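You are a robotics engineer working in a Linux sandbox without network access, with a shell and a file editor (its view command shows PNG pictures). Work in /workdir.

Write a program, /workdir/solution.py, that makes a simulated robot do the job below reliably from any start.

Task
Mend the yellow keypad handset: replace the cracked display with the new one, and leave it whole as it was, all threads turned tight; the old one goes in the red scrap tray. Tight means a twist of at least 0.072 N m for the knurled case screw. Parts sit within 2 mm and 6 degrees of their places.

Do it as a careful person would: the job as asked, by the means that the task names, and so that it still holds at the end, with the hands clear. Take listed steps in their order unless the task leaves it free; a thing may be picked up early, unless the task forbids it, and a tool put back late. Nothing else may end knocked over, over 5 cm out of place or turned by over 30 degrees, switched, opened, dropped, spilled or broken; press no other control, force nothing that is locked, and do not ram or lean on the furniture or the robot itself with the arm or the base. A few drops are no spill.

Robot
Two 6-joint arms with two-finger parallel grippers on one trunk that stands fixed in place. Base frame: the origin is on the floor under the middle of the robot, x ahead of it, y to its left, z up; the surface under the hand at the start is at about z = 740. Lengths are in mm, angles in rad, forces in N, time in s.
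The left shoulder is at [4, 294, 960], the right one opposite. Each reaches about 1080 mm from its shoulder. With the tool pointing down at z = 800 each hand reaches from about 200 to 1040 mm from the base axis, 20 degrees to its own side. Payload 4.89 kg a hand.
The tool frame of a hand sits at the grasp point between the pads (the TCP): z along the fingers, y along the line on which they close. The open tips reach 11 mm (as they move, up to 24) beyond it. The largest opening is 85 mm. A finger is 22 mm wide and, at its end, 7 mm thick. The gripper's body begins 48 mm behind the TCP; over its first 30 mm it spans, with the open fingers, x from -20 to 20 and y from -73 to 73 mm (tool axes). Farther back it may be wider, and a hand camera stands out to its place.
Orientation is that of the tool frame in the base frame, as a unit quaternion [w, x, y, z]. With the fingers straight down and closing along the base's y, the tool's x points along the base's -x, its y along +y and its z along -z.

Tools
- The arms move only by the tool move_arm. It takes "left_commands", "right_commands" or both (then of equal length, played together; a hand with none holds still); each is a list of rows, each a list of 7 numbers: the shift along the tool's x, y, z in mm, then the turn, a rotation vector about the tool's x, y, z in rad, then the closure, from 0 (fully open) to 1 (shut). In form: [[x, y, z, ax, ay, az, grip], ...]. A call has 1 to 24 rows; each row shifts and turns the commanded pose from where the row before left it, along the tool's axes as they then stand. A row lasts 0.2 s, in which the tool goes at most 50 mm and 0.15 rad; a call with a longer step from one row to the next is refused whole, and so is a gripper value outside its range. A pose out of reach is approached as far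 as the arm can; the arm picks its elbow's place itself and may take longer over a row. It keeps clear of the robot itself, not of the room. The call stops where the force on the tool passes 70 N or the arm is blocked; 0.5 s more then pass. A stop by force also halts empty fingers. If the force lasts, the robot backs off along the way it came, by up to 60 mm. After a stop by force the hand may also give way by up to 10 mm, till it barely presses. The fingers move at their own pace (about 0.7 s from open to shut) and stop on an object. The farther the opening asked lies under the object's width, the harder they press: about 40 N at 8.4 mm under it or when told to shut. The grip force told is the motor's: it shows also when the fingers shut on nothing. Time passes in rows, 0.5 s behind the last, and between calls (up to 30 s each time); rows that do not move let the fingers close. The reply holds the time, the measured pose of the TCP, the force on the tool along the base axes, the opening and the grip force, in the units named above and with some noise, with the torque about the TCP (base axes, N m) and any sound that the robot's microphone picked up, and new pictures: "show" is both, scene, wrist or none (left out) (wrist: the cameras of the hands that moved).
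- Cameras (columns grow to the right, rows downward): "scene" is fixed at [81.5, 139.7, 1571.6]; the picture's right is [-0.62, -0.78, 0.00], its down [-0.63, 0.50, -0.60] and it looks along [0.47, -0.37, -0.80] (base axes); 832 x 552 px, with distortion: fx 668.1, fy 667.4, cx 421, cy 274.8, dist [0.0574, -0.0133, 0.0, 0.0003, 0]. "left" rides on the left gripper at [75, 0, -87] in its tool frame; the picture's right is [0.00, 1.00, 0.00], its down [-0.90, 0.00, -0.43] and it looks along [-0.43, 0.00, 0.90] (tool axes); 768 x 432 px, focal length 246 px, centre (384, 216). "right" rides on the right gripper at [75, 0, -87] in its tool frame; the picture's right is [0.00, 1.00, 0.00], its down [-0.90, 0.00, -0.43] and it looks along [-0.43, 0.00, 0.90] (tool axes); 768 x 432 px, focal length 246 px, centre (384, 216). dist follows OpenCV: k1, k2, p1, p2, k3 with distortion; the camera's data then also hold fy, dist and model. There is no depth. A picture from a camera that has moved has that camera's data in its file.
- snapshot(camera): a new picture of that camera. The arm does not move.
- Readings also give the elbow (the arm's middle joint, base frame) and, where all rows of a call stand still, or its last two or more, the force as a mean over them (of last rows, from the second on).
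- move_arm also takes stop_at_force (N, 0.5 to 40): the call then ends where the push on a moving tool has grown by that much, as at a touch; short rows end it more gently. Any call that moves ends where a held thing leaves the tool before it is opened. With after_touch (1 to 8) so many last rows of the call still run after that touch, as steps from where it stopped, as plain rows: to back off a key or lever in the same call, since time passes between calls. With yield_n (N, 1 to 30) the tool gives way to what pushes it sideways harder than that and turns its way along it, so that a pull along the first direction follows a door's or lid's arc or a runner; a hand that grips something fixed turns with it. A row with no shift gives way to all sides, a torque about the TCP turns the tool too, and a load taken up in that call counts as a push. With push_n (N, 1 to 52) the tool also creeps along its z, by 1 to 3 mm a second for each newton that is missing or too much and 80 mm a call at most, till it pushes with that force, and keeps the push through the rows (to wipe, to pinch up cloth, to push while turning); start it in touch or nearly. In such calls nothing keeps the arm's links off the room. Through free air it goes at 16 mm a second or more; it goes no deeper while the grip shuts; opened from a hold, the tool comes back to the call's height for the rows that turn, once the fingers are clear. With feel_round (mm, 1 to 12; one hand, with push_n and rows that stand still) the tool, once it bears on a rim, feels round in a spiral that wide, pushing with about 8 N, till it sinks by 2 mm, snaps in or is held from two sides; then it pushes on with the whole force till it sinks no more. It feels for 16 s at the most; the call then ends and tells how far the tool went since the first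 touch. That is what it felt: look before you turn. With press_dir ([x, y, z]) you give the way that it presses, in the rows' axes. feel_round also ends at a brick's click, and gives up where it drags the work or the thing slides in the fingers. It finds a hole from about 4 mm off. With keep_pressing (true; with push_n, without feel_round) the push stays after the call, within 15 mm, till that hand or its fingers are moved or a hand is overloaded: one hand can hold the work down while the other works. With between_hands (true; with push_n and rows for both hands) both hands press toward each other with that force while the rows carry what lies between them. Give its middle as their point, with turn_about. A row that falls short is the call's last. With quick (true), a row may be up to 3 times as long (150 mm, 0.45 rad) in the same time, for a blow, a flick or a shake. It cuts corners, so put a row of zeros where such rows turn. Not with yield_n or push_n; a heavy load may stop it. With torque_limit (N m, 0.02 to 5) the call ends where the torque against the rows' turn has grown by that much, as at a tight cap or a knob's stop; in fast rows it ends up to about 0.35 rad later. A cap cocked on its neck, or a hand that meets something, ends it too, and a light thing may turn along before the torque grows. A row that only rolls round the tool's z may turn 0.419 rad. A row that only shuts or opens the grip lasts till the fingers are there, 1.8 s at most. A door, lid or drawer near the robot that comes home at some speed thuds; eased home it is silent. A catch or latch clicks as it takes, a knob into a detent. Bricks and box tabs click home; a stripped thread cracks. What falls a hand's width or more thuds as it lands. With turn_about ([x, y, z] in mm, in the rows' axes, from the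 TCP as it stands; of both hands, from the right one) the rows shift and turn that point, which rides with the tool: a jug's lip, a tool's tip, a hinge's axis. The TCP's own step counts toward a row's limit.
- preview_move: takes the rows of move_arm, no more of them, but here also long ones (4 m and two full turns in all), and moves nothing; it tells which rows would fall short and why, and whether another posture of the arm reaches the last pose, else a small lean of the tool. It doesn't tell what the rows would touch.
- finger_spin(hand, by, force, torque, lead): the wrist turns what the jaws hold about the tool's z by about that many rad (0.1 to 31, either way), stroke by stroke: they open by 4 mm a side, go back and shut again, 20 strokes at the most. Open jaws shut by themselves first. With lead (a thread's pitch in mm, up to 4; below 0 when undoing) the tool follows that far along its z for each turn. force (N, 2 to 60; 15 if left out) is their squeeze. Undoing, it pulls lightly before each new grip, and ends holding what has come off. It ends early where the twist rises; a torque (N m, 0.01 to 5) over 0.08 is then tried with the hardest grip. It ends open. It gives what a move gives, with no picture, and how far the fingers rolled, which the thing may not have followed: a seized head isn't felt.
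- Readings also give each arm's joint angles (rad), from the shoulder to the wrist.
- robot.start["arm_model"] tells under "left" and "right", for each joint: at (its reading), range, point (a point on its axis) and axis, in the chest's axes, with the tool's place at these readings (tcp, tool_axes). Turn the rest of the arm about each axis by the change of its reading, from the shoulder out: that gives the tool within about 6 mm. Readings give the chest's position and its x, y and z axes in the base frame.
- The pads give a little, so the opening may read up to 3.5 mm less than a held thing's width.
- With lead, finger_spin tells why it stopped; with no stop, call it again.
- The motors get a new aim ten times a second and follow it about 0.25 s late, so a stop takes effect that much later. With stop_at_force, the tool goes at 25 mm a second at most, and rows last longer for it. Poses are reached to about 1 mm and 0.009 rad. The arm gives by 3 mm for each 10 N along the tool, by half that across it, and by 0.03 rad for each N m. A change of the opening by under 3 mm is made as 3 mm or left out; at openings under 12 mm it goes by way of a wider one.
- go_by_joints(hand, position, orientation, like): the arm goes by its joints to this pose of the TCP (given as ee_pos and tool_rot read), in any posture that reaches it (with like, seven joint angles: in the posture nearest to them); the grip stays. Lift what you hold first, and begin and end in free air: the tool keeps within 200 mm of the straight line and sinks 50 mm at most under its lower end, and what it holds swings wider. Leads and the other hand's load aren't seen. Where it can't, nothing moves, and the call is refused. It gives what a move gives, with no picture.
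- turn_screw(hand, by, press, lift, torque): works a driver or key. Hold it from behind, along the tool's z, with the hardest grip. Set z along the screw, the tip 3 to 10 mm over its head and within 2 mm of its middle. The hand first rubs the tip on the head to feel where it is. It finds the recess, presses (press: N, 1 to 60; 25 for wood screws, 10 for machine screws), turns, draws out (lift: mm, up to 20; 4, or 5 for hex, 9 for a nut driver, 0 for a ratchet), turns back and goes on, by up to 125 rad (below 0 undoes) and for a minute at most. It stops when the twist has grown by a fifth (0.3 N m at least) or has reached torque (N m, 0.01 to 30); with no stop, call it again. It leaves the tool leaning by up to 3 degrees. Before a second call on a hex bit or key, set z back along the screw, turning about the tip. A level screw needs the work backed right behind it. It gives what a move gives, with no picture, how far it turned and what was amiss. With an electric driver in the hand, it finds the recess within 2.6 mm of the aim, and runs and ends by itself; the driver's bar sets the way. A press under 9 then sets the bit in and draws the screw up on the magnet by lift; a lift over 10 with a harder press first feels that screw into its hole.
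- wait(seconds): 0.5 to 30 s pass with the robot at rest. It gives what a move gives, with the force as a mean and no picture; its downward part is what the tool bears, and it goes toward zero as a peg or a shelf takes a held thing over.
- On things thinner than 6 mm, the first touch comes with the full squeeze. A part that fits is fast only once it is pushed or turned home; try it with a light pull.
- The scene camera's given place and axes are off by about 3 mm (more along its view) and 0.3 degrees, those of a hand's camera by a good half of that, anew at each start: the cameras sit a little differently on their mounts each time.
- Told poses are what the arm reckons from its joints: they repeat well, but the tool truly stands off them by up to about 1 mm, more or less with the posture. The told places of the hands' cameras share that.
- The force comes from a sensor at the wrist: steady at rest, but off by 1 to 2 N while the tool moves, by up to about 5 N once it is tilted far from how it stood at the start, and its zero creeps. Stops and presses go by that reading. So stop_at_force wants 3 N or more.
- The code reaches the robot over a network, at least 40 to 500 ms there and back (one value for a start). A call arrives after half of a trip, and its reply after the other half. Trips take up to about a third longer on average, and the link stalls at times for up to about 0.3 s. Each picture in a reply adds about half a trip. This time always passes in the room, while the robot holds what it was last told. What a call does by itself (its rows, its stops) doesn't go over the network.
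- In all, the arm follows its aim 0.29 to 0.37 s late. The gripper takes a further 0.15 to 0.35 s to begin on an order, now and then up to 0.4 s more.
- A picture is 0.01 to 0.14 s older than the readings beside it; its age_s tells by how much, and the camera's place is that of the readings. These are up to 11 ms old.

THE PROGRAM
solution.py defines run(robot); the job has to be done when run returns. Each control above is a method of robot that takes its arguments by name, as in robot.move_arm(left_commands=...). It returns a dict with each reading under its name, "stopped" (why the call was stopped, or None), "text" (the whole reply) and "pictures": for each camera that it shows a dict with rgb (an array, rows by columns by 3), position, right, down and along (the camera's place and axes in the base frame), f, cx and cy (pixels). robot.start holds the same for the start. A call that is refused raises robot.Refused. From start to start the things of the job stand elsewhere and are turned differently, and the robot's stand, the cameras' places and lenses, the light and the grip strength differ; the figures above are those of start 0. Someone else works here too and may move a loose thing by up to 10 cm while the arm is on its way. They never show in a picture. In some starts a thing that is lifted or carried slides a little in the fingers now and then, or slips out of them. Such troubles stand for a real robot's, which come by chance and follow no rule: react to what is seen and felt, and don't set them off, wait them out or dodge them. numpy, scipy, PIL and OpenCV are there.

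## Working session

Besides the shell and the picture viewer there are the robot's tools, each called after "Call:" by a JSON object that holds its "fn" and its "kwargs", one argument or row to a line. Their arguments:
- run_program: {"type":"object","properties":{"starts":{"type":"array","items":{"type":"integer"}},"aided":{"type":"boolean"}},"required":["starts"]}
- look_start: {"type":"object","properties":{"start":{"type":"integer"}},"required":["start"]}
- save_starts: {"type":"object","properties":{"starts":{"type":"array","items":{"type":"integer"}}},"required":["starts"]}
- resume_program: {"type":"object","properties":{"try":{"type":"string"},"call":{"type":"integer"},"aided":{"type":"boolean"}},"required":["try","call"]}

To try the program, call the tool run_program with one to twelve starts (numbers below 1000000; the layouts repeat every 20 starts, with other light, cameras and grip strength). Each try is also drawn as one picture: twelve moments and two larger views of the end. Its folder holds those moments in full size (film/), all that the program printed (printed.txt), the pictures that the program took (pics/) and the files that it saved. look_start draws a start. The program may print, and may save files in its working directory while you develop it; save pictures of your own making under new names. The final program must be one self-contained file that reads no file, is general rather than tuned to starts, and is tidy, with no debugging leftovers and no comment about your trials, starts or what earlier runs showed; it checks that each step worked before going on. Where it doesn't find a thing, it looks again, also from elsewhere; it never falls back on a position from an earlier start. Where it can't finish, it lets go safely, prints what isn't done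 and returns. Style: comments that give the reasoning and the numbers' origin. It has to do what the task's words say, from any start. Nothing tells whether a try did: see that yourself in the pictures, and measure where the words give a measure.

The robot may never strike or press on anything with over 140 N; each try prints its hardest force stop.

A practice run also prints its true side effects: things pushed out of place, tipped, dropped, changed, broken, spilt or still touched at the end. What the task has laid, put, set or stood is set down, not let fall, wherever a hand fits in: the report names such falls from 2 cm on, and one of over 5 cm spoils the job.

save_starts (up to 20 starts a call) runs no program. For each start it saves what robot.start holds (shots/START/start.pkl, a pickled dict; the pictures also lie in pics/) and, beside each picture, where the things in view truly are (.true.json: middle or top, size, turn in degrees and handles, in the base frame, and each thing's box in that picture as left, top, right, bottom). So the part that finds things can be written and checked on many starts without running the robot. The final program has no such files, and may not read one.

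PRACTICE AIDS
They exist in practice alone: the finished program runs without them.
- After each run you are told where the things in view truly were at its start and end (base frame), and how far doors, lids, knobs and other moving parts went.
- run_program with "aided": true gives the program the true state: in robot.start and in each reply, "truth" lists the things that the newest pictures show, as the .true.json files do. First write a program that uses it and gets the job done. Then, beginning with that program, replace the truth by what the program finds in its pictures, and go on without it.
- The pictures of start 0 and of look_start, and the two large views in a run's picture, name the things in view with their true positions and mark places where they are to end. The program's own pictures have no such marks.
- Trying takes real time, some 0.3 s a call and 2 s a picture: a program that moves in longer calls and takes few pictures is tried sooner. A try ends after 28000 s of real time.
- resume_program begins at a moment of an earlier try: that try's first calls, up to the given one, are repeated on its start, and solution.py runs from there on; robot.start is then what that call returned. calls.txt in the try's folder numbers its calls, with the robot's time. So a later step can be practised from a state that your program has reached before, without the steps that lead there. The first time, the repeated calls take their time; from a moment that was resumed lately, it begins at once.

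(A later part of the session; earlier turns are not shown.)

```bash
cd /workdir; cat src/hand.py src/models.py
```

```text
from vision import *

# --------------------------------------------------------------------------- the arm

FLIP = np.diag([-1.0, 1, -1, 1])
WRIST_LIMIT = 2.95            # the last joint's range is 3.05 either way
WRIST = (0, 0, 242)           # where the wrist's axes meet, seen from the TCP; from the arm's model


class Mishap(Exception):
    """A move went wrong, for instance because a part slipped out. The step can be tried again."""


class Unfinished(Exception):
    """The job cannot go on; the message says why."""


class Hand:
    """One arm. Its poses are upright: flat(x, y, z, 0) has the fingers down and the camera toward the robot.

    Moves are first queued as rows and then sent together by go(), as every call costs time.
    """

    def __init__(self, robot, side):
        self.robot, self.side = robot, side
        self.mount = None             # the camera's, once it is measured
        self.right_limit = -np.inf    # the wrist stays left of this y
        self.rows = []
        self._read(robot.start)
        self.aim = self.at.copy()
        self.closure = float(np.clip(1 - self.opening / 85, 0, 1))

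    def _read(self, reply):
        def told(name):
            return reply[f'{self.side}_{name}']
        w, x, y, z = told('tool_rot')
        self.at = pose(told('ee_pos'), Rotation.from_quat([x, y, z, w]).as_rotvec()) @ FLIP
        self.opening = told('width')
        self.force = np.array(reply.get(f'{self.side}_mean force', told('force')))
        self.torque = told('ft_torque')[2]
        self.wrist = told('joint angles')[6]

    def _row(self, shift=(0, 0, 0), turn=(0, 0, 0)):
        """Queues one row in the upright axes, rounded as the arm will round it."""
        shift, turn = np.round(shift, 1), np.round(turn, 3)
        self.aim = self.aim @ pose(shift, turn)
        self.wrist -= turn[2]
        self.rows.append([*map(float, FLIP[:3, :3] @ shift), *map(float, FLIP[:3, :3] @ turn), self.closure])

    def rest(self, rows=1):
        for _ in range(rows):
            self._row()
        return self

    def jaws(self, opening):
        self.closure = float(np.clip(1 - opening / 85, 0, 1))
        return self.rest()

    def roll(self, angle):
        """Rolls about the fingers' axis; above 0 is clockwise from above, the way a screw goes in."""
        count = int(np.ceil(abs(angle) / 0.417))
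        for step in np.diff(np.round(np.linspace(0, angle, count + 1), 3)):
            self._row(turn=(0, 0, -step))
        return self

    def to(self, goal, step=35.0):
        """Goes straight to the goal, after rolling the way round that the wrist allows."""
        if apply(goal, WRIST)[1] < min(self.right_limit, apply(self.aim, WRIST)[1] - 5):
            raise Unfinished('the arm would come too near the wall')
        roll = -wrap(yaw_of(goal) - yaw_of(self.aim))
        if abs(self.wrist + roll) > WRIST_LIMIT + 0.05:
            roll -= np.sign(roll) * 2 * np.pi
        if abs(roll) > 0.3:
            self.roll(roll)
        start = self.aim
        change = twist(inv(start) @ goal)
        count = int(max(1, np.ceil(np.linalg.norm(change[:3]) / step), np.ceil(np.linalg.norm(change[3:]) / 0.12)))
        for share in np.arange(1, count + 1) / count:
            row = twist(inv(self.aim) @ start @ pose(share * change[:3], share * change[3:]))
            self._row(row[:3], row[3:])
        return self

    def by(self, dz, step=35.0):
        return self.to(raised(self.aim, dz), step)

    def align(self, goal):
        """Goes to a goal close by. The arm ignores turns under 0.009 rad, so it swings wider and back."""
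        return self.to(goal @ flat(0, 0, 0, 0.022)).to(goal)

    def reaches(self, goal):
        """Whether the arm can get to the goal from above; with the tool leaning, the robot's body may be in its way."""
        trial = copy.copy(self)
        trial.rows = []
        trial.to(at_height(goal, self.aim[2, 3]), 500).to(goal, 500)
        return 'fall short' not in self.robot.preview_move(**{f'{self.side}_commands': trial.rows[:24]})['text']

    def go(self, **options):
        """Sends the queued rows. Returns whether a guarded move ended at a touch."""
        rows, self.rows = self.rows, []
        for first in range(0, len(rows), 24):
            reply = self.robot.move_arm(**{f'{self.side}_commands': rows[first:first + 24]}, show='none', **options)
            self._read(reply)
            why = reply['stopped']
            if why and 'stop_at_force' in options and 'as was asked' in why:
                self.aim = at_height(self.aim, self.at[2, 3])
                return True
            if why or 'out of reach' in reply['text']:
                self.aim = self.at.copy()
                # Where the arm has run into something, another attempt would only do so again.
                raise (Mishap if not why or 'left the tool' in why else Unfinished)(why or 'a pose is out of reach')
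        return False

    def arrive(self):
        """Ends a move in free air, and learns from it how the arm's landings lie off their aims."""
        turned = any(np.linalg.norm(row[3:6]) > 0.015 for row in self.rows)
        self.rest().go()
        miss = twist(inv(self.aim) @ self.at)
        if np.linalg.norm(miss[:3]) > 5:
            self.aim = self.at.copy()
            raise Mishap('the arm fell short of its goal')
        # Each landing scatters by 0.25 mm on its own, so only a part of the miss is taken over.
        self.aim = self.aim @ pose(0.3 * miss[:3], 0.3 * turned * miss[3:])

    def settle(self, goal):
        """Lands the fingertips within 0.35 mm of the goal, seen from above.

        The joints move in steps, which leave the tool up to 1 mm off. A lean too slight to matter
        makes them round differently, so leans along a spiral are tried till one lands well.
        """
        tips = flat(0, 0, -finger_reach(self.opening))
        for k in range(12):
            lean = 0.0015 * np.sqrt(k) * np.array([np.cos(2.4 * k), np.sin(2.4 * k), 0])
            self.to(goal @ flat(0, 0, 3, 0.022)).to(goal @ tips @ pose(turn=lean) @ inv(tips)).arrive()
            if apart(self.at @ tips, goal @ tips) < 0.35 + 0.05 * max(k - 5, 0):
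                return

    def lower(self, depth, step=1.5):
        """Goes down by the depth or till it touches; slowly, as a stop takes 0.3 s to act."""
        return self.by(-depth, step).go(stop_at_force=3.5)

    def land(self, height):
        """Goes down to that height, to about 0.4 mm. False if something is in the way."""
        depth, allowed = self.aim[2, 3] - height, 0.4
        while not self.lower(depth, 2.7):
            miss = self.at[2, 3] - height
            if abs(miss) < allowed:
                return True
            # Steps under 1 mm are ignored by the arm, so it lands anew.
            self.by(2)
            depth, allowed = 2 + miss / 2, allowed + 0.1
        return False

    def press(self, depth=1.2):
        """Leans on what it touches; the arm gives like a spring of 3.3 N a millimetre."""
        self.to(at_height(self.aim, self.at[2, 3] - depth)).rest(2).go()

    def holds(self, width):
        """The pads give, so the opening reads up to 3.5 mm under the width; empty fingers close further."""
        return abs(self.opening - width + 1) < 3

    def look(self):
        picture = self.robot.snapshot(camera=self.side)['pictures'][self.side]
        return View(picture, self.at @ FLIP, self.opening, self.mount)
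from vision import *

# --------------------------------------------------------------------------- the things of the job
# Sizes are in mm, measured in close-up pictures. A part's frame has its origin in the middle of its
# underside, and x runs from the keypad's end of the handset to the earpiece's end. The handset's own
# frame lies in the top face of its black body, where display, retainer and cover all rest.

BENCH = 740.0                 # from the robot's description; a touch on the handset refines it
BODY_TOP = 22.0               # above the bench
COVER_TOP = 11.5
SCREW_X = (-61.0, 61.0)
SCREW_HEAD = 7.1              # height of the knurled head; a screw's origin lies under it
SCREW_SHANK = 6.0
SCREW_WIDTH = 13.6
SCREW_LEAN = 0.84             # the tilt of a screw that rests on its tip and its head's rim
HEAD_MIDDLE = flat(0, 0, SCREW_HEAD / 2)

CRADLE_EDGES = np.vstack([outline((0, 0, -13.9), (171.9, 93.9), -ORANGE, 6.3, spacing=4)]
                         + [disc((x, y, -12.9), 6, PALE, spacing=2) for x in (-79, 79) for y in (-40, 40)])
COVER_EDGES = np.vstack([outline((0, 0, COVER_TOP), (136.1, 58.1), YELLOW, 7.4, wall=COVER_TOP, spacing=3),
                         outline((21, 0, COVER_TOP), (39.7, 37.7), YELLOW, hole=True, spacing=3),
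                         outline((-28, 0, COVER_TOP), (40.4, 39.2), YELLOW, hole=True, spacing=3)])
BOSS_EDGES = np.vstack([disc((x, 0, 10), size, colour, hole=hole, spacing=1.2) for x in SCREW_X
                        for size, colour, hole in ((10.2, YELLOW, False), (3.9, LIGHT, True))])
SHELL_EDGES = np.vstack([outline((0, 0, 0), (136, 58.1), ORANGE, 7.4, wall=10, spacing=4), BOSS_EDGES])
BODY_EDGES = np.vstack([SHELL_EDGES, outline((0, 0, 0.2), (102, 46.1), GREEN, 2, spacing=3)])
RETAINER_EDGES = np.vstack([outline((0, 0, 5.2), (106.5, 50.2), ANY, 2, spacing=3),
                            outline((21, 0, 5.2), (39.8, 37.7), ANY, hole=True, spacing=3)])
KEYPAD_EDGES = np.vstack([outline((x, y, 7.2), (6.2, 10.9), LIGHT, spacing=4)
                          for x in (-16, -8, 0, 8) for y in (-13, 0, 13)]
                         + [outline((16, y, 7.2), (6.2, 10.9), colour, spacing=2)
                            for y, colour in ((-13, RED), (13, GREEN))])
EARPIECE_EDGES = np.vstack([outline((0, 0, 4), (8.6, 22.1), RED, 1, wall=4, spacing=1.5),
                            outline((0, 0, 4), (3, 15.2), RED, hole=True, spacing=1.5)])
TAB_EDGES = outline((-21.6, 0, 4), (2.7, 18.1), ORANGE, spacing=0.8)
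DISPLAY_EDGES = np.vstack([outline((0, 0, 4), (45.8, 43.8), ANY, spacing=3), TAB_EDGES])
SCREW_EDGES = disc((0, 0, SCREW_HEAD), 13.5, ANY, wall=SCREW_HEAD, spacing=0.7)
# On the cover the head's side mirrors the yellow, so that its top shows better than its outline.
HEAD_EDGES = np.vstack([SCREW_EDGES, disc((0, 0, SCREW_HEAD), 13.5, -YELLOW, spacing=0.7)])
BLOCK_EDGES = outline((0, 0, 12), (34.2, 76.2), WHITE, 3.5, spacing=3)
TRAY_EDGES = outline((0, 0, 22), (109.5, 129.7), RED, 10, wall=12, spacing=5)   # its wall tapers, so less of it shows
BOARD_EDGES = np.vstack([outline((0, 0, 5), (290, 200), GREEN, 9, spacing=8),
                         outline((55, 50, 19), (112, 30), LIGHT, spacing=5),
                         outline((73, -50, 16), (94, 32), LIGHT, spacing=5),
                         outline((-100, 50, 12), (28, 28), LIGHT, spacing=5),
                         outline((-30, -50, 12), (8, 18), LIGHT, spacing=5)])

# What stands in the fingers' way, as boxes: x and y of the middle, height of the top, length, width.
HANDSET_BOXES = [(0, 0, 0, 136, 58), (0, 0, -13.9, 172, 94), *[(x, 0, 10, 10, 10) for x in SCREW_X],
                 *[(x, 0, -3, 10, 72) for x in (-57, 57)], *[(0, y, -3, 150, 10) for y in (-17.5, 17.5)]]
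BOARD_BOXES = [(0, 0, 5, 290, 200), (55, 50, 19, 112, 30), (73, -50, 16, 94, 32), (-100, 50, 12, 28, 28),
               (-30, -50, 12, 8, 18), (-100, -60, 12, 28, 28)]
RIDER_BOXES = [(-28, 0, 12.2, 42, 42), (47, 0, 9, 9, 22)]   # keypad and earpiece, on the retainer
BLOCK_BOXES = [(0, 0, 12, 34, 76)]
TRAY_BOXES = [(0, 0, 4, 110, 130), *[(x, 0, 22, 7, 130) for x in (-51.5, 51.5)],
              *[(0, y, 22, 110, 7) for y in (-61.5, 61.5)]]
```

```bash
cd /workdir; cat src/vision.py
```

```text
import copy

import cv2
import numpy as np
from scipy.spatial.transform import Rotation


# --------------------------------------------------------------------------- poses

def pose(xyz=(0, 0, 0), turn=(0, 0, 0)):
    """4 x 4 pose from a place and a rotation vector."""
    T = np.eye(4)
    T[:3, :3] = Rotation.from_rotvec(turn).as_matrix()
    T[:3, 3] = xyz
    return T


def flat(x, y, z, yaw=0.0):
    return pose((x, y, z), (0, 0, yaw))


def pitched(angle):
    return pose(turn=(0, angle, 0))


def inv(T):
    return np.linalg.inv(T)


def apply(T, points):
    return np.asarray(points, float) @ T[:3, :3].T + T[:3, 3]


def twist(T):
    """Shift and rotation vector of a pose, as six numbers."""
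    return np.r_[T[:3, 3], Rotation.from_matrix(T[:3, :3]).as_rotvec()]


def yaw_of(T):
    return float(np.arctan2(T[1, 0], T[0, 0]))


def tilt_of(T):
    return float(np.arccos(np.clip(T[2, 2], -1, 1)))


def levelled(T):
    return flat(*T[:3, 3], yaw_of(T))


def raised(T, dz):
    return pose((0, 0, dz)) @ T


def at_height(T, z):
    return raised(T, z - T[2, 3])


def apart(A, B):
    """The distance between two poses, seen from above."""
    return float(np.linalg.norm(A[:2, 3] - B[:2, 3]))


def wrap(angle):
    return (angle + np.pi) % (2 * np.pi) - np.pi


def finger_reach(opening):
    """How far the fingertips stand beyond the TCP: they ride on links 57 mm long."""
    return np.sqrt(57.15 ** 2 - (opening / 2 - 4.9) ** 2) - 32.8


# --------------------------------------------------------------------------- edge models

# Colour differences (weights of R, G, B) that rise across an edge from outside to inside.
LIGHT = np.array([1, 1, 1]) / 3
YELLOW = np.array([0.5, 0.5, -1])
GREEN = np.array([-1.0, 1, 0])
RED = np.array([1, -0.5, -0.5])
ORANGE = np.array([1.0, 0, -1])
PALE = np.array([1.0, 0, 0])  # white on the blue cradle
WHITE = np.array([0, 0, 1.0]) # white on the beige bench
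ANY = np.zeros(3)             # for outlines whose background varies: any change of colour counts


def outline(centre, size, colour, radius=0.0, wall=0.0, hole=False, spacing=2.0):
    """Edge samples round a level, rounded rectangle (a circle where the radius is half the size).

    A row holds the point, the outward normal in the plane, the colour weights and the height of the
    side wall below the point. Where that wall faces the camera, its foot is the edge that shows.
    """
    a, b = size[0] / 2 - radius, size[1] / 2 - radius
    samples = []
    for k, (far, half) in enumerate(((a, b), (b, a), (a, b), (b, a))):
        out = np.array([np.cos(k * np.pi / 2), np.sin(k * np.pi / 2)])
        along = np.array([-out[1], out[0]])
        usable = half - (0 if radius else min(1.0, half / 2))   # blur rounds sharp corners off
        count = int(np.ceil(2 * usable / spacing))
        for s in (np.arange(count) + 0.5) / max(count, 1) * 2 - 1:
            samples.append(((far + radius) * out + s * usable * along, out))
        count = int(np.ceil(radius * np.pi / 2 / spacing))
        for t in (np.arange(count) + 0.5) / max(count, 1) * np.pi / 2:
            normal = np.cos(t) * out + np.sin(t) * along
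            samples.append((far * out + half * along + radius * normal, normal))
    sign = -1 if hole else 1
    return np.array([[centre[0] + p[0], centre[1] + p[1], centre[2], *(sign * n), *colour, wall]
                     for p, n in samples])


def disc(centre, diameter, colour, wall=0.0, hole=False, spacing=1.5):
    return outline(centre, (diameter, diameter), colour, diameter / 2, wall, hole, spacing)


def shifted(edges, xyz):
    edges = edges.copy()
    edges[:, :3] += xyz
    return edges


def edge_points(edges, T, eye):
    """The samples as seen from the eye: points in the part's frame, and normals in the base frame."""
    points = edges[:, :3].copy()
    normals = np.c_[edges[:, 3:5], np.zeros(len(edges))] @ T[:3, :3].T
    facing = np.sum((eye - apply(T, points)) * normals, 1) > 0
    points[facing, 2] -= edges[facing, 8]
    return points, normals


# --------------------------------------------------------------------------- pictures

GAMMA = 2.0

# How far a pose may be off its guess (mm along x, y, z and rad about them).
LEVEL = (2, 2, 0.15, 0.001, 0.001, 0.03)
SEATED = (1, 1, 1, 0.015, 0.015, 0.015)
LOOSE = (3, 3, 6, 0.08, 0.08, 0.05)
LEANING = (5, 5, 8, 0.2, 0.2, 0.1)
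IN_PADS = (2, 0.7, 0.8, 0.004, 0.02, 0.008)
UPRIGHT = (2, 1, 0.01, 0.001, 0.001, 0.001)


class View:
    """A picture of the hand camera, with the camera's pose and the part of it that the gripper hides."""

    def __init__(self, picture, tool, opening, mount=None):
        # The told places of camera and tool err differently. Things are wanted where the tool finds
        # them, so the camera's place is reckoned from the TCP: the mount leads from there to the lens.
        axes = np.column_stack([picture[k] for k in ('right', 'down', 'along')])
        self.anchor = pose(tool[:3, 3], Rotation.from_matrix(axes).as_rotvec())
        self.mount = pose(apply(inv(self.anchor), picture['position'])) if mount is None else mount
        self.camera = self.anchor @ self.mount
        self.tool = tool
        self.focal = np.array([picture['f'], picture.get('fy', picture['f'])])
        self.centre = np.array([picture['cx'], picture['cy']]) - 0.5
        rgb = picture['rgb'].astype(np.float32)
        self.free = self._free_of_gripper(rgb.shape[:2], opening)
        # Contrast thresholds are given for a picture whose bright quarter begins at 1.
        rgb /= max(np.percentile(rgb[self.free > 0].mean(1), 75), 1.0)
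        self.rgb = cv2.GaussianBlur(rgb, (0, 0), 0.6)
        # The lens blurs light, not pixel values: in those, bright things look bigger than they are.
        self.light = cv2.GaussianBlur(rgb ** GAMMA, (0, 0), 0.6)

    def project(self, points, camera=None):
        local = apply(inv(self.camera if camera is None else camera), points)
        return self.centre + self.focal * local[..., :2] / np.maximum(local[..., 2:], 1.0)

    def sample(self, image, pixels):
        pixels = pixels.astype(np.float32)
        return cv2.remap(image, pixels[..., 0], pixels[..., 1], cv2.INTER_LINEAR, borderValue=0)

    def _free_of_gripper(self, shape, opening):
        free = np.full(shape, 1, np.uint8)
        tip, inner = finger_reach(opening), opening / 2
        for side in (-1, 1):
            pad = [(x, y, z) for x in (-11, 11) for y in (inner, inner + 7.5) for z in (tip, tip - 38)]
            links = [(x, y, z) for x in (-14, 14) for y, z in
                     ((inner + 5, tip - 45), (inner + 26, tip - 43))]
            links += [(x, y, -62) for x in (-20, 20) for y in (16, 66)]
            for box in (pad, links):
                pixels = self.project(apply(self.tool, np.array(box) * (1, side, 1)))
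                cv2.fillConvexPoly(free, cv2.convexHull(np.round(pixels).astype(np.int32)), 0)
        palm = [(x, y, z) for x in (-20, 20) for y in (-30, 30) for z in (-57, -70)]
        pixels = self.project(apply(self.tool, palm))
        cv2.fillConvexPoly(free, cv2.convexHull(np.round(pixels).astype(np.int32)), 0)
        # The margin covers the error of the camera's told mount.
        return cv2.erode(free, np.ones((9, 9), np.uint8), borderValue=0).astype(np.float32)

    def hide(self, edges, T):
        """Leaves out of account what a thing covers, so that its edges aren't taken for another's."""
        feet = edges[:, :3] * (1, 1, 0)
        pixels = self.project(apply(T, np.vstack([edges[:, :3], feet])))
        hull = cv2.convexHull(np.round(pixels).astype(np.int32))
        cv2.fillConvexPoly(self.free, hull, 0)
        cv2.polylines(self.free, [hull], True, 0, 5)

    def in_sight(self, edges, T):
        """The share of the samples that the picture would show."""
        return self.sample(self.free, self.project(apply(T, edges[:, :3]))[None]).mean()

    def find_edges(self, edges, T, reach):
        """Looks across each sample for its edge, up to reach pixels either way.

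        Returns the samples in sight: their points, the edge's normal and place in the picture, and
        whether one was found.
        """
        points, normals = edge_points(edges, T, self.camera[:3, 3])
        world = apply(T, points)
        at = self.project(world)
        tangent = self.project(world + 0.1 * np.cross(T[:3, 2], normals)) - at
        tangent /= np.linalg.norm(tangent, axis=1, keepdims=True) + 1e-9
        across = np.c_[tangent[:, 1], -tangent[:, 0]]
        across *= np.sign(np.sum(across * (self.project(world + 0.1 * normals) - at), 1))[:, None]
        seen = self.sample(self.free, at[None])[0] > 0.99
        offsets = np.arange(-reach - 1.5, reach + 1.51, 0.5)
        line = at[:, None] + offsets[None, :, None] * across[:, None]

        def steps(image):
            profile = sum(self.sample(image, line + s * tangent[:, None]) for s in (-1, 0, 1)) / 3
            change, colours = profile[:, :-4] - profile[:, 4:], edges[:, 5:8]
            return np.where(colours.any(1)[:, None], np.einsum('nkc,nc->nk', change, colours),
                            np.sqrt(np.mean(change ** 2, 2)))

        step, contrast = steps(self.light), steps(self.rgb)[:, 1:-1]
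        left, mid, right = step[:, :-2], step[:, 1:-1], step[:, 2:]
        offsets = offsets[3:-3]
        # Of the peaks, a near one is preferred unless a far one is much stronger.
        worth = np.where((mid >= left) & (mid > right) & (contrast > 0.03),
                         np.sqrt(np.abs(contrast)) / (1 + (offsets / reach) ** 2), 0)
        rows, best = np.arange(len(at)), worth.argmax(1)
        left, mid, right = left[rows, best], mid[rows, best], right[rows, best]
        found = worth[rows, best] > 0
        fine = np.where(found, 0.25 * (right - left) / np.maximum(2 * mid - left - right, 1e-6), 0)
        place = at + (offsets[best] + fine)[:, None] * across
        return points[seen], across[seen], place[seen], found[seen]

    def fit(self, edges, T, spread):
        return fit([self], edges, T, spread)

    def search(self, edges, poses, reach, cell):
        """Slides each of the poses, which share one place, to where it suits the edges best. The best come first."""
        centre = poses[0][:3, 3]
        cells = int(np.ceil(reach / cell))
        margin = int(np.ceil(np.linalg.norm(edges[:, :3], axis=1).max() / cell)) + 1
        axis = np.arange(-cells - margin, cells + margin + 1) * cell
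        grid = np.stack([*np.meshgrid(axis, axis, indexing='ij'), np.zeros((len(axis),) * 2)], -1) + centre
        blur = max(0.5, 0.5 * cell * self.focal[0] / np.linalg.norm(self.camera[:3, 3] - centre))
        smooth = cv2.GaussianBlur(self.rgb, (0, 0), blur)
        maps = {}

        def slopes(level, colour):
            """Unit gradients of a top view at that level, as complex numbers; faint ones count for less."""
            if (level, colour) not in maps:
                pixels = self.project(grid + (0, 0, level * cell))
                gx, gy = np.gradient(cv2.GaussianBlur(self.sample(smooth, pixels), (0, 0), 0.8), axis=(0, 1))
                slope = gx + 1j * gy
                # Squaring doubles the angle, which drops an edge's sign.
                slope = slope @ np.float32(colour) if any(colour) else np.mean(slope ** 2, 2)
                faint = 0.02 if any(colour) else 0.02 ** 2
                maps[level, colour] = slope * (self.sample(self.free, pixels) > 0.99) / (np.abs(slope) + faint)
            return maps[level, colour]

        ranking, size = [], 2 * cells + 1
        colours = [tuple(colour) for colour in edges[:, 5:8]]
        for T in poses:
            points, normals = edge_points(edges, T, self.camera[:3, 3])
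            places = np.round((apply(T, points) - centre) / cell).astype(int) + (margin, margin, 0)
            score = np.zeros((size, size), np.float32)
            for (i, j, level), normal, colour in zip(places, normals, colours):
                inward = complex(-normal[0], normal[1]) ** (1 if any(colour) else 2)
                score += (inward * slopes(level, colour)[i:i + size, j:j + size]).real
            i, j = np.unravel_index(score.argmax(), score.shape)
            ranking.append((score[i, j], flat((i - cells) * cell, (j - cells) * cell, 0) @ T))
        return [T for _, T in sorted(ranking, key=lambda entry: -entry[0])]

    def find(self, edges, near, reach, period):
        """A level thing's pose: searches coarsely through all turns that look different, then finely."""
        size = np.hypot(edges[:, 0], edges[:, 1]).max()
        cell = np.clip(min(reach / 30, size / 8), 1, 3)
        # One step of the turn moves the farthest edge by two cells.
        step = 2 * cell / size
        turns = np.arange(-period / 2, period / 2, step) if period else np.zeros(1)
        T = self.search(edges, [levelled(near) @ flat(0, 0, 0, turn) for turn in turns], reach, cell)[0]
        turns = step * np.linspace(-0.75, 0.75, 7) if period else turns
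        return self.search(edges, [T @ flat(0, 0, 0, turn) for turn in turns], 2 * cell, max(cell / 3, 0.7))[0]

    def find_leaning(self, edges, near, reach):
        """The likeliest poses of a flat part that has fallen onto the bench at near, or onto what stands there.

        A fall from the hand's height turns a part by less than 0.6 rad, and leaves no edge more
        than 36 mm above the opposite one.
        """
        half, cell = np.abs(edges[:, :2]).max(0), 2.5
        step = 2 * cell / np.hypot(*half)
        rises = [[rise for rise in range(-18, 19, 6) if abs(rise) < 0.7 * h] for h in half]
        poses = [raised(near, floor + abs(dx) + abs(dy)) @ flat(0, 0, 0, turn)
                 @ pose(turn=(np.arcsin(dy / half[1]), np.arcsin(dx / half[0]), 0))
                 for floor in (1, 11, 21) for dx in rises[0] for dy in rises[1] if floor + abs(dx) + abs(dy) < 28
                 for turn in step * np.arange(-(0.6 // step), 0.6 // step + 1)]
        return self.search(edges[::len(edges) // 70 + 1], poses, reach, cell)[:12]


def robust_solve(misses, start, spread, reach):
    """Least squares on misses in pixels, with outliers faded out and each unknown held near zero."""
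    x, spread = np.array(start, float), np.array(spread, float)
    for scale in np.geomspace(max(reach, 0.5), max(reach / 4, 0.4), 4):
        now = misses(x)
        slope = np.column_stack([(misses(x + 1e-3 * d) - now) / 1e-3 for d in np.diag(spread)])
        # Neighbouring samples err alike, so each counts as good to a pixel only.
        weight = 1 / (1 + (now / scale) ** 2) ** 2
        normal = slope.T @ (weight[:, None] * slope) + np.eye(len(x))
        x -= spread * np.linalg.solve(normal, slope.T @ (weight * now) + x / spread)
    return x


def edge_misses(view, sighting, T, camera=None):
    """By how many pixels the samples of a thing at T miss the edges that were found for them."""
    points, across, place, found = sighting
    return np.sum((view.project(apply(T, points), camera) - place) * across, 1)[found]


def fit(views, edges, T, spread, reaches=(4, 2.5, 1.5, 1.5)):
    """Refines a thing's pose by its edges. Spread: how far each of the six numbers may be off.

    Returns the pose and the share of the samples in sight that lie on an edge.
    """
    start, change = T, np.zeros(6)

    def misses(c):
        return np.concatenate([edge_misses(*pair, start @ pose(c[:3], c[3:])) for pair in zip(views, sightings)])

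    for reach in reaches:
        sightings = [view.find_edges(edges, T, reach) for view in views]
        if len(misses(change)) < 6:
            return T, 0.0
        change = robust_solve(misses, change, spread, reach)
        T = start @ pose(change[:3], change[3:])
    in_sight = sum(len(found) for *_, found in sightings)
    return T, np.sum(np.abs(misses(change)) < 0.7) / max(in_sight, 0.3 * len(edges) * len(views))


def calibrate(views, edges, T, height_spread):
    """The camera's true mount and the pose of a level thing, from views of it from all round.

    The thing stays put while the camera's error turns with the hand, which tells the two apart.
    """
    sightings = [view.find_edges(edges, view.fit(edges, view.find(edges, T, 15, 0), LOOSE)[0], 1.5)
                 for view in views]

    def misses(c):
        thing, mount = T @ pose(c[6:9], c[9:]), views[0].mount @ pose(c[:3], c[3:6])
        return np.concatenate([edge_misses(view, sighting, thing, view.anchor @ mount)
                               for view, sighting in zip(views, sightings)])

    x, spread = np.zeros(12), [1.5, 1.5, 2.5, 0.004, 0.004, 0.004, 3, 3, height_spread, 0.002, 0.002, 0.03]
    for reach in (30, 7, 1.5, 1.5):
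        x = robust_solve(misses, x, spread, reach)
    share = np.sum(np.abs(misses(x)) < 0.7) / sum(len(found) for *_, found in sightings)
    return views[0].mount @ pose(x[:3], x[3:6]), T @ pose(x[6:9], x[9:]), share
```

```bash
cd /workdir; cat dev/x_inject.py dev/mkdev.py dev/mk.py dev/insp.py dev/t_screw.py; ls dev runs
```

```text
# ---- practice only: lets parts go in mid-carry
DROP_P = {'screw': 0.6, 'other': 0.6}
_inj = dict(armed=None, rng=None, done=set(), step=0)
_bring0 = Job.bring
def _bring(job, part, base, spot):
    key = (part.name, base.name)
    if _inj['rng'] is None:
        st = job.robot.start
        _inj['rng'] = np.random.default_rng(int(st['pictures']['scene']['rgb'].sum()) % 1000003 if 'scene' in st.get('pictures', {}) else 1)
    if key not in _inj['done'] and 'rescue' not in [f.function for f in inspect.stack(0)]:
        _inj['done'].add(key)
        if _inj['rng'].random() < DROP_P['screw' if 'screw' in part.name else 'other']:
            _inj['armed'] = part
    return _bring0(job, part, base, spot)
Job.bring = _bring
_move0 = Spy.move_arm
def _move(s, **k):
    part = _inj['armed']
    if part is None: return _move0(s, **k)
    _inj['armed'] = None
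    rows = [list(r) for r in k['right_commands']]
    moving = [i for i, r in enumerate(rows) if np.linalg.norm(r[:3]) > 1]
    i = int(_inj['rng'].choice(moving)); shut = rows[-1][6]
    rows = rows[:i + 3]
    for r in rows[i:]: r[6] = 1 - (part.span + 6) / 85
    rows = rows[:20] + [[0, 0, 0, 0, 0, 0, 1 - (part.span + 6) / 85]] * 3 + [[0, 0, 0, 0, 0, 0, shut]]
    print('INJECT', part.name, 'row', i, 'of', len(k['right_commands']))
    r = _move0(s, right_commands=rows, show='none')
    r['stopped'] = 'the held thing left the tool (injected)'
    return r
Spy.move_arm = _move
"""python dev/mkdev.py [run call [laststep]] [extra.py]"""
import sys,subprocess,glob,pickle
a=sys.argv[1:]; extra=[x for x in a if x.endswith('.py')]; a=[x for x in a if not x.endswith('.py')]
t=open('/workdir/dev/tail.py').read()
if a:
    f=glob.glob(f'/workdir/runs/{a[0]}/**/state_{a[1]}.pkl',recursive=True)[0]
    t=t.replace('RESUME = None',f'RESUME = ({a[0]!r}, {a[1]}, {a[2] if len(a)>2 else None})\nSTATE = {open(f,"rb").read()!r}')
open('/tmp/tail.py','w').write(t)
subprocess.run(['python','dev/mk.py','src/vision.py','src/models.py','src/lost.py','src/hand.py','src/things.py','src/job.py','/tmp/tail.py',*extra],cwd='/workdir')
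import sys,re
"""build solution.py from src modules (+ optional dev tails)"""
parts=[]
for f in sys.argv[1:]:
    s=open(f).read()
    s=re.sub(r'^from (vision|models|lost|hand|things|job) import \*\n','',s,flags=re.M)
    parts.append(s.strip('\n')+'\n')
open('/workdir/solution.py','w').write('\n\n'.join(parts))
from data import *
from models import *
from lost import *
np.set_printoptions(suppress=True,precision=2,linewidth=200)
def inspections(run,key='screw'):
    """(views, estimated pose, truth centre, truth tilt, twin centre)"""
    V=runviews(run); out=[]; last=[]
    for l in open(RD(run)+'/debug.txt'):
        m=re.match(r'#(\d+) PIC',l)
        if m: last.append(int(m.group(1)))
        m=re.match(r'   inspect (.*?) \[(.*?)\] tilt (\S+) (\S+)',l)
        if m and key in m.group(1):
            t=np.array(m.group(2).split(),float); T=pose(t[:3],t[3:]); ks=last[-3:]
            tr=[(np.array(x[:3],float),float(x[4])) for k in ks[::-1] for x in re.findall(r'case screw (\S+),(\S+),(\S+) y(\S+) t(\d+)',V[k].truth)]
            tr.sort(key=lambda x:np.linalg.norm(x[0][:2]-t[:2]))
            tw=[x[0] for x in tr if np.linalg.norm(x[0]-tr[0][0])>10]
            if tr: out.append((run,ks,T,tr[0][0],tr[0][1],tw[0] if tw else None))
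    return out
def tile(v,T,outl=True,r=22,s=4):
    c=(T@HEAD_MIDDLE)[:3,3]; u=v.project(c).astype(int)
    im=cv2.resize(np.pad(v.raw,((r,r),(r,r),(0,0)))[u[1]:u[1]+2*r,u[0]:u[0]+2*r],None,fx=s,fy=s,interpolation=cv2.INTER_CUBIC)
    im=(255*(im/255.)**0.7).astype(np.uint8)
    f=lambda p:tuple(np.round((p-u+r+0.5)*s-0.5).astype(int))
    for z in (0,7.1):
        for p_ in v.project(apply(T,np.c_[WAYS*6.8,np.full(48,z)]))[::2]: cv2.circle(im,f(p_),0,(0,255,0) if z else (0,160,255),-1)
    if outl:
        for p_ in dark_outline(v,c): cv2.circle(im,f(p_),1,(255,0,0),-1)
    cv2.line(im,f(v.project(apply(T,(0,0,0)))),f(v.project(apply(T,(0,0,-6)))),(0,160,255),1)
    return im
if __name__=='__main__':
    ims=[]
    for run in sys.argv[1:]:
        V=runviews(run)
        for _,ks,T,c,tilt,tw in inspections(run):
            if abs(np.degrees(tilt_of(T))-tilt)>15:
                print(run,ks,c,tilt,round(np.degrees(tilt_of(T))))
                ims+=[tile(V[k](),T) for k in ks]
    save(ims,cols=6)
from fallen import *
from lost import *
import time
from multiprocessing import Pool
def mkground(S,twin):
    th=S['things']; L=[(th['handset'][0],HANDSET_BOXES),(th['spares board'][0],BOARD_BOXES),(th['screw block'][0],BLOCK_BOXES),(th['scrap tray'][0],TRAY_BOXES),(th['handset'][0],[(0,0,11.5,136,58)])]
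    def ground(p):
        g=np.full(p.shape[:-1],S['bench'])
        for T,bs in L:
            q=apply(inv(T),p)
            for x,y,z,l,w in bs: g=np.where((abs(q[...,0]-x)<l/2)&(abs(q[...,1]-y)<w/2),np.maximum(g,z+T[2,3]),g)
        return g
    return ground
def one(a):
    run,n,name,t,tw=a
    vs=views_of(run,n)[2:]; S=state_of(run); b=S['bench']; c=np.array(t['centre'])
    t0=time.time()
    for v in vs:
        if tw is None: v.hide(SCREW_EDGES,S['things']['upper screw'][0])
        else: v.hide(outline((0,0,14),(18,18),ANY,9),flat(*tw)@flat(0,0,-7))
    sp=[(q,p) for p,q in dark_spots(vs,mkground(S,None),flat(*(c+(20,-30,0))),130)]; t1=time.time()
    R=[screw_pose(vs,p) for q,p in sp]
    txt='%s %s %s t%d '%(run[-2:]+run[:3],name[0],c,t['tilt'])
    d=[np.linalg.norm(apply(T,(0,0,0.5))-c) for T,_ in R]
    txt+=' '.join('%s%.2f/%.2f'%('*' if dd<4 else '',q,r[1]) for (q,p),r,dd in list(zip(sp,R,d))[:5])
    ims=[]
    if R:
        i=int(np.argmax([r[1]+0.5*q for r,(q,p) in zip(R,sp)])); T=R[i][0]
        txt+=' -> d=%s tilt %.0f  %.1f+%.1fs'%((apply(T,(0,0,0.5))-c).round(1),np.degrees(tilt_of(T)),t1-t0,time.time()-t1)
        for v in vs:
            u=v.project(T[:3,3]).astype(int); r=20; s=4
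            im=cv2.resize(np.pad(v.raw,((r,r),(r,r),(0,0)))[u[1]:u[1]+2*r,u[0]:u[0]+2*r],None,fx=s,fy=s,interpolation=cv2.INTER_CUBIC)
            f=lambda p:tuple(np.round((p-u+r+0.5)*s-0.5).astype(int))
            for z in (0,7.1):
                for p_ in v.project(apply(T,np.c_[WAYS*6.8,np.full(48,z)])): cv2.circle(im,f(p_),1,(0,255,0) if z else (0,160,255),-1)
            cv2.line(im,f(v.project(apply(T,(0,0,0)))),f(v.project(apply(T,(0,0,-6)))),(0,160,255),1)
            ims.append(im)
    return txt,ims
if __name__=='__main__':
    A=[]
    for pre in sys.argv[1:]:
        for run,n,name,t in samples(pre,'screw'):
            tw=None
            if name=='upper screw':
                o=[eval(re.search(r'(\{.*\})',l).group(1))['centre'] for l in open(RD(run)+'/printed.txt') if l.startswith('FALLEN lower')]
                tw=o[0] if o else (0,0,0)
            A.append((run,n,name,t,tw))
    ims=[]
    for txt,im in Pool(2).map(one,A): print(txt); ims+=im
    save(ims,cols=12)
dev:
around.sh
b1.py
b2.py
b3.py
b4.py
b5.py
base.py
bundle.py
data.py
e1.py
e2.py
e3.py
e4.py
e5.py
e6.py
e7.py
e8.py
fallen.py
insp.py
mk.py
mkdev.py
mkx.py
mont.py
mount0.npy
mount9.npy
resc.sh
show.sh
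t1.py
t_clip.py
t_grips.py
t_lean.py
t_screw.py
tail.py
vis.py
x1.py
x_bias.py
x_check.py
x_drops.py
x_inject.py
x_lean.py
x_prev.py
x_reach.py
x_rel.py
x_rework.py
x_tight.py
xh.py

runs:
002_start0
003_start0
004_start0
005_start0
006_start0
007_start0
008_start0
009_start1
010_start2
011_start22
012_start22
013_start22
014_start22
015_start22
016_start22
017_start22
018_start22
019_start23
019_start24
019_start25
019_start26
020_start23
020_start27
021_start27
022_start27
023_start27
024_start27
025_start27
026_start28
026_start29
026_start30
026_start31
026_start32
026_start33
026_start34
026_start35
026_start36
026_start37
026_start38
026_start39
027_start37
028_start37
029_start37
030_start37
031_start37
032_start37
033_start34
034_start34
035_start34
036_start34
037_start34
038_start34
039_start34
040_start34
041_start34
042_start34
043_start34
044_start34
045_start37
046_start34
047_start40
047_start41
047_start42
047_start43
047_start44
047_start45
047_start46
047_start47
047_start48
047_start49
047_start52
047_start56
048_start52
049_start52
050_start52
051_start60
051_start61
051_start62
051_start63
051_start64
051_start65
051_start66
051_start67
051_start68
051_start69
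051_start70
051_start71
052_start60
052_start61
052_start62
052_start63
052_start64
052_start65
052_start66
052_start67
052_start68
052_start69
052_start70
052_start71
053_start60
054_start72
054_start73
054_start74
054_start75
```

```bash
cd /workdir; sed -n 262,298p src/job.py; cat dev/tail.py; cat dev/data.py; cat dev/resc.sh
```

```text
    def dab(self, goal, clearance):
        """Comes down on the goal from that far above it, till it touches. Returns the hand's height there."""
        hand = self.hand
        hand.to(at_height(hand.aim, max(hand.aim[2, 3], goal[2, 3] + clearance)))
        hand.to(raised(goal, clearance), 6).go()
        hand.lower(clearance + SCREW_SHANK + 2)
        hand.press()
        return hand.at[2, 3]

    def sits(self, part, base):
        """Looks where the part is, and whether that is its place on the base: its stand, or flat in its seat."""
        place = base.at @ (part.seat if base is self.handset else part.stand)
        part.at = place if apart(part.at, place) < 3 else part.at
        view = self.locate(part)
        if base is not self.handset:
            return part.is_stored()
        if apart(part.at, place) > 10:
            return False
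        T, _ = view.fit(part.edges, part.at, SEATED)
        view.hide(part.edges, T)
        self.refresh(view, base)
        off = twist(inv(base.at @ part.seat) @ T)
        log('   sits', part.name, off[:3], off[3:] * 1000)
        return np.hypot(*off[:2]) < 1.2 and off[2] < 1.2 and tilt_of(T) < 0.03 and abs(off[5]) < 0.03

    def move(self, part, base):
        """Takes the part to its place on the base, till it is seen to sit right there."""
        for _ in range(8):
            try:
                self.hand.jaws(part.width + 11)
                if self.sits(part, base):
                    return
                self.grasp(part, part.at @ self.usual_grip(part), part.width, 8)
                self.put(part, base, part.seat if base is self.handset else part.stand)
            except Mishap as mishap:
                self.rescue(part, mishap)
# ---- development logging
import pickle, time, traceback, inspect
np.set_printoptions(suppress=True, precision=2, linewidth=220)
RESUME = None
_log = open('debug.txt', 'w')
def log(*a):
    print(*a, file=_log, flush=True)
def p6(T):
    t = twist(T); return '[%.2f %.2f %.2f | %.0f %.0f %.0f]' % (*t[:3], *(t[3:] * 1000))
def who():
    return '<'.join(f.function for f in inspect.stack(0)[2:7] if f.function not in ('go', '_go', '_fit', 'wrapped', 'call', 'run', '<module>', '_run', 'arrive', '_look'))
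class Spy:
    def __init__(s, robot):
        s.robot, s.start, s.Refused, s.n = robot, robot.start, robot.Refused, (RESUME[1] if RESUME else 0)
    def move_arm(s, **k):
        r = s.robot.move_arm(**k); s.n += 1
        notes = [l for l in r['text'].split('\n') if l and not l.startswith(('left_', 'right_', 'chest', 'time_s', 'right joints', 'left joints'))]
        side = 'right' if 'right_commands' in k else 'left'
        w, x, y, z = r[side + '_tool_rot']; T = pose(r[side + '_ee_pos'], Rotation.from_quat([x, y, z, w]).as_rotvec()) @ FLIP
        log(f"#{s.n} t={r['time_s']} {who()} n={len(k[side + '_commands'])} {p6(T)} F={r.get(side + '_mean force', r[side + '_force'])} Tz={r[side + '_ft_torque'][2]} w={r[side + '_width']} ff={r[side + '_finger_force']} q7={r[side + '_joint angles'][6]} {[n[:110] for n in notes] or ''}")
        return r
    def preview_move(s, **k):
        r = s.robot.preview_move(**k); s.n += 1
        log(f"#{s.n} PREVIEW {r['text'][:200]!r}")
        return r
    def snapshot(s, **k):
        r = s.robot.snapshot(**k); s.n += 1
        log(f"#{s.n} PIC {who()}")
        if r.get('truth'):
            log('      truth:', '; '.join(f"{t['name'][-12:]} {t['centre'][0]:.0f},{t['centre'][1]:.0f},{t['centre'][2]:.0f} y{t['yaw'] + 90:.0f} t{t.get('tilt')}" for t in r['truth'] if 'centre' in t and any(n in t['name'] for n in ('display', 'cover', 'screw', 'keypad', 'earpiece', 'body', 'tray', 'spares'))))
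        return r
_names = {len(v): k for k, v in list(globals().items()) if k.endswith('_EDGES')}
_fit0 = View.fit
def _fit(s, edges, T, spread, *a, **k):
    R, q = _fit0(s, edges, T, spread, *a, **k)
    log(f"      fit {_names.get(len(edges), len(edges))} {[n for n in ('LEVEL', 'SEATED', 'LOOSE', 'IN_PADS', 'UPRIGHT') if globals()[n] is spread]} {p6(R)} q={q:.2f} d={p6(inv(T) @ R)}")
    return R, q
View.fit = _fit
_cal0 = calibrate
def calibrate(*a):
    m, T, q = _cal0(*a); log('      calibrate mount', p6(m), 'at', p6(T), 'q=%.2f' % q); return m, T, q
_print = print
def print(*a, **k):
    _print(*a, **k)
    if 'file' not in k: log('>>>', *a)
_steps0 = Job.steps
def _state(job):
    things = {t.name: t for t in [*vars(job).values(), *job.screws] if isinstance(t, Thing)}
    return things
def _steps(job):
    out = []
    for i, (name, f) in enumerate(_steps0(job)):
        def wrapped(f=f, i=i):
            h = job.hand
            if h.rows: h.go()
            st = dict(step=i, bench=job.bench, mount=h.mount, aim=h.aim, closure=h.closure, things={n: (t.at, t.edges) for n, t in _state(job).items()})
            pickle.dump(st, open(f'state_{job.robot.n}.pkl', 'wb')); log(f'==== step {i} at call {job.robot.n}')
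            f()
        out.append((name, wrapped))
    if RESUME:
        st = pickle.loads(STATE); h = job.hand
        job.bench, h.mount, h.aim, h.closure = st['bench'], st['mount'], st['aim'], st['closure']
        if h.mount is not None and np.linalg.norm(h.mount[:3, 3]) < 20:
            h.mount = pose(Rotation.from_rotvec((-0.3487, -0.3485, 1.5423)).as_matrix().T @ np.array([75, 0, -88.0])) @ h.mount
        for n, t in _state(job).items():
            t.at = st['things'][n][0]
        if job.new.at is None and job.board.at is not None: job.new.at = job.board.at @ job.new.stand
        job.handset.period = np.pi
        job.handset.edges = {1: COVER_EDGES, 2: COVER_EDGES, 3: COVER_EDGES, 4: BODY_EDGES, 5: BODY_EDGES, 6: BODY_EDGES, 7: SHELL_EDGES, 8: COVER_EDGES}.get(st['step'], job.handset.edges)
        out = out[st['step']:RESUME[2]]
    return out
Job.steps = _steps
_run = run
def run(robot):
    try: _run(Spy(robot))
    except Exception: log(traceback.format_exc()); raise
import sys, json, glob, re, numpy as np, cv2
from PIL import Image
sys.path.insert(0,'/workdir/src')
from vision import *
MNT=np.eye(4); MNT[:3,:3]=Rotation.from_matrix(np.array([[0,1,0],[-0.903,0,-0.43],[-0.43,0,0.903]]).T).as_matrix(); MNT[:3,3]=[75.3,0,-88.1]
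def loadpic(f):
    p=json.load(open(f.replace('.png','.json'))); p['rgb']=np.array(Image.open(f).convert('RGB')); return p
def view(f, w=85, mount=None, tcp=None):
    p=loadpic(f); T=np.eye(4); T[:3,:3]=np.column_stack([p[k] for k in ('right','down','along')]); T[:3,3]=p['position']
    tool=T@inv(MNT)
    if tcp is not None: tool[:3,3]=tcp
    if mount is not None and np.linalg.norm(mount[:3, 3]) < 20:
        mount = pose(Rotation.from_rotvec((-0.3487, -0.3485, 1.5423)).as_matrix().T @ np.array([75, 0, -88.0])) @ mount
    v=View(p, tool, w, mount); v.raw=p['rgb']; return v
def draw(v, items, s=3, reach=1.5, mask=True, pad=25, full=False):
    im=cv2.resize(v.raw,None,fx=s,fy=s,interpolation=cv2.INTER_CUBIC)
    if mask:
        cs,_=cv2.findContours(cv2.resize(v.free.astype(np.uint8),None,fx=s,fy=s,interpolation=0),cv2.RETR_LIST,cv2.CHAIN_APPROX_NONE); cv2.drawContours(im,cs,-1,(255,0,255),1)
    A=[]
    for e,T in items:
        pts,ac,pl,fo=v.find_edges(e,T,reach)
        if not len(pts): continue
        at=v.project(apply(T,pts)); A.append(at); m=np.sum((at-pl)*ac,1)
        for a,f,mm in zip(at,fo,m):
            cv2.circle(im,tuple(np.round(((a+0.5)*s-0.5)*16).astype(int)),20,(0,255,0) if f and abs(mm)<0.7 else (255,0,0),-1,cv2.LINE_AA,4)
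    if A and not full:
        A=np.vstack(A); lo=np.maximum(A.min(0)-pad,0).astype(int)*s; hi=(A.max(0)+pad).astype(int)*s
        im=im[lo[1]:hi[1],lo[0]:hi[0]]
    return im
def ortho(v,T,z,half=(80,40),res=0.125,grid=10):
    u=np.arange(half[0],-half[0]-1e-6,-res); w=np.arange(half[1],-half[1]-1e-6,-res)
    U,V=np.meshgrid(u,w,indexing='ij'); px=v.project(apply(T,np.stack([U,V,np.full_like(U,z)],-1))).astype(np.float32)
    im=cv2.remap(v.raw,px[...,0],px[...,1],cv2.INTER_CUBIC); ov=im.copy()
    for a in np.arange(-(half[0]//grid)*grid,half[0]+1,grid):
        r=int(round((half[0]-a)/res)); cv2.line(ov,(0,r),(im.shape[1],r),(255,0,255),1); cv2.putText(im,str(int(a)),(2,r-2),0,0.4,(0,255,255),1)
    for a in np.arange(-(half[1]//grid)*grid,half[1]+1,grid):
        r=int(round((half[1]-a)/res)); cv2.line(ov,(r,0),(r,im.shape[0]),(255,0,255),1); cv2.putText(im,str(int(a)),(r+2,12),0,0.4,(0,255,255),1)
    return cv2.addWeighted(im,0.7,ov,0.3,0)
def save(ims,f='/tmp/m.png',cols=None):
    cols=cols or len(ims); rows=[]
    for i in range(0,len(ims),cols):
        r=ims[i:i+cols]; h=max(x.shape[0] for x in r)
        rows.append(np.concatenate([np.pad(x,((0,h-x.shape[0]+4),(0,4),(0,0))) for x in r],1))
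    w=max(r.shape[1] for r in rows)
    Image.fromarray(np.concatenate([np.pad(r,((0,0),(0,w-r.shape[1]),(0,0))) for r in rows],0)).save(f)
def RD(run):
    return glob.glob(f'/workdir/runs/{run:03d}_*')[0] if isinstance(run,int) else f'/workdir/runs/{run}'
def P(run,n): return RD(run)+f'/pics/{n:03d}_right.png'
import pickle
def runviews(run):
    d=RD(run)
    pics=sorted(f for f in glob.glob(d+'/pics/*_right.png') if not f.endswith('000_right.png'))
    pics.sort(key=lambda f:int(f.split('/')[-1].split('_')[0]))
    st=sorted(glob.glob(d+'/state_*.pkl'),key=lambda f:int(f.split('_')[-1][:-4]))
    mount=pickle.load(open(st[-1],'rb'))['mount']
    out={}; w=85; tcp=None; L=open(d+'/debug.txt').read().split('\n'); rows=[]
    for i,l in enumerate(L):
        m=re.search(r' w=([\d.]+)',l)
        if m: w=float(m.group(1)); tcp=[float(x) for x in re.search(r'n=\d+ \[(\S+) (\S+) (\S+) ',l).groups()]
        m=re.match(r'#(\d+) PIC (.*)',l)
        if m: rows.append((int(m.group(1)),m.group(2),w,L[i+1] if 'truth' in L[i+1] else '',tcp))
    for (n,who,w,t,tcp),f in zip(rows,pics[len(pics)-len(rows):]):
        out[n]=(lambda f=f,w=w,tcp=tcp: view(f,w,mount,tcp)); out[n].who=who; out[n].truth=t; out[n].file=f
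    return out
#!/bin/bash
# dev/resc.sh run pattern : the rescue lines after an injection
awk -v p="$2" '$0~p{f=1} f' /workdir/runs/$1/debug.txt | grep -v "^      fit" | awk '/truth:/{n=split($0,a,";"); t=""; for(i=1;i<=n;i++) if (a[i]~K) t=t a[i]; last=t; next} /PIC/{next} /^#.*inspect</{next} /inspect /{print $0, "TRUE", last; next} {print}' K="${3:-screw}" | cut -c1-${5:-210} | head -${4:-70}
```

```bash
cd /workdir/dev; python insp.py 054_start72 054_start73 054_start74 054_start75; grep -n "def save" -A8 data.py
```

```text
054_start72 [341, 343, 345] [ 439. -380.  753.] 0.0 153
054_start72 [379, 381, 383] [ 446. -379.  753.] 0.0 54
054_start72 [422, 424, 426] [ 446. -379.  753.] 0.0 28
054_start75 [78, 80, 82] [ 585. -380.  753.] 0.0 180
054_start75 [94, 96, 98] [602. -28. 750.] 48.0 68
054_start75 [182, 184, 186] [ 585. -380.  753.] 0.0 26
054_start75 [228, 230, 232] [ 585. -379.  753.] 0.0 28
39:def save(ims,f='/tmp/m.png',cols=None):
40-    cols=cols or len(ims); rows=[]
41-    for i in range(0,len(ims),cols):
42-        r=ims[i:i+cols]; h=max(x.shape[0] for x in r)
43-        rows.append(np.concatenate([np.pad(x,((0,h-x.shape[0]+4),(0,4),(0,0))) for x in r],1))
44-    w=max(r.shape[1] for r in rows)
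45-    Image.fromarray(np.concatenate([np.pad(r,((0,0),(0,w-r.shape[1]),(0,0))) for r in rows],0)).save(f)
46-def RD(run):
47-    return glob.glob(f'/workdir/runs/{run:03d}_*')[0] if isinstance(run,int) else f'/workdir/runs/{run}'
```

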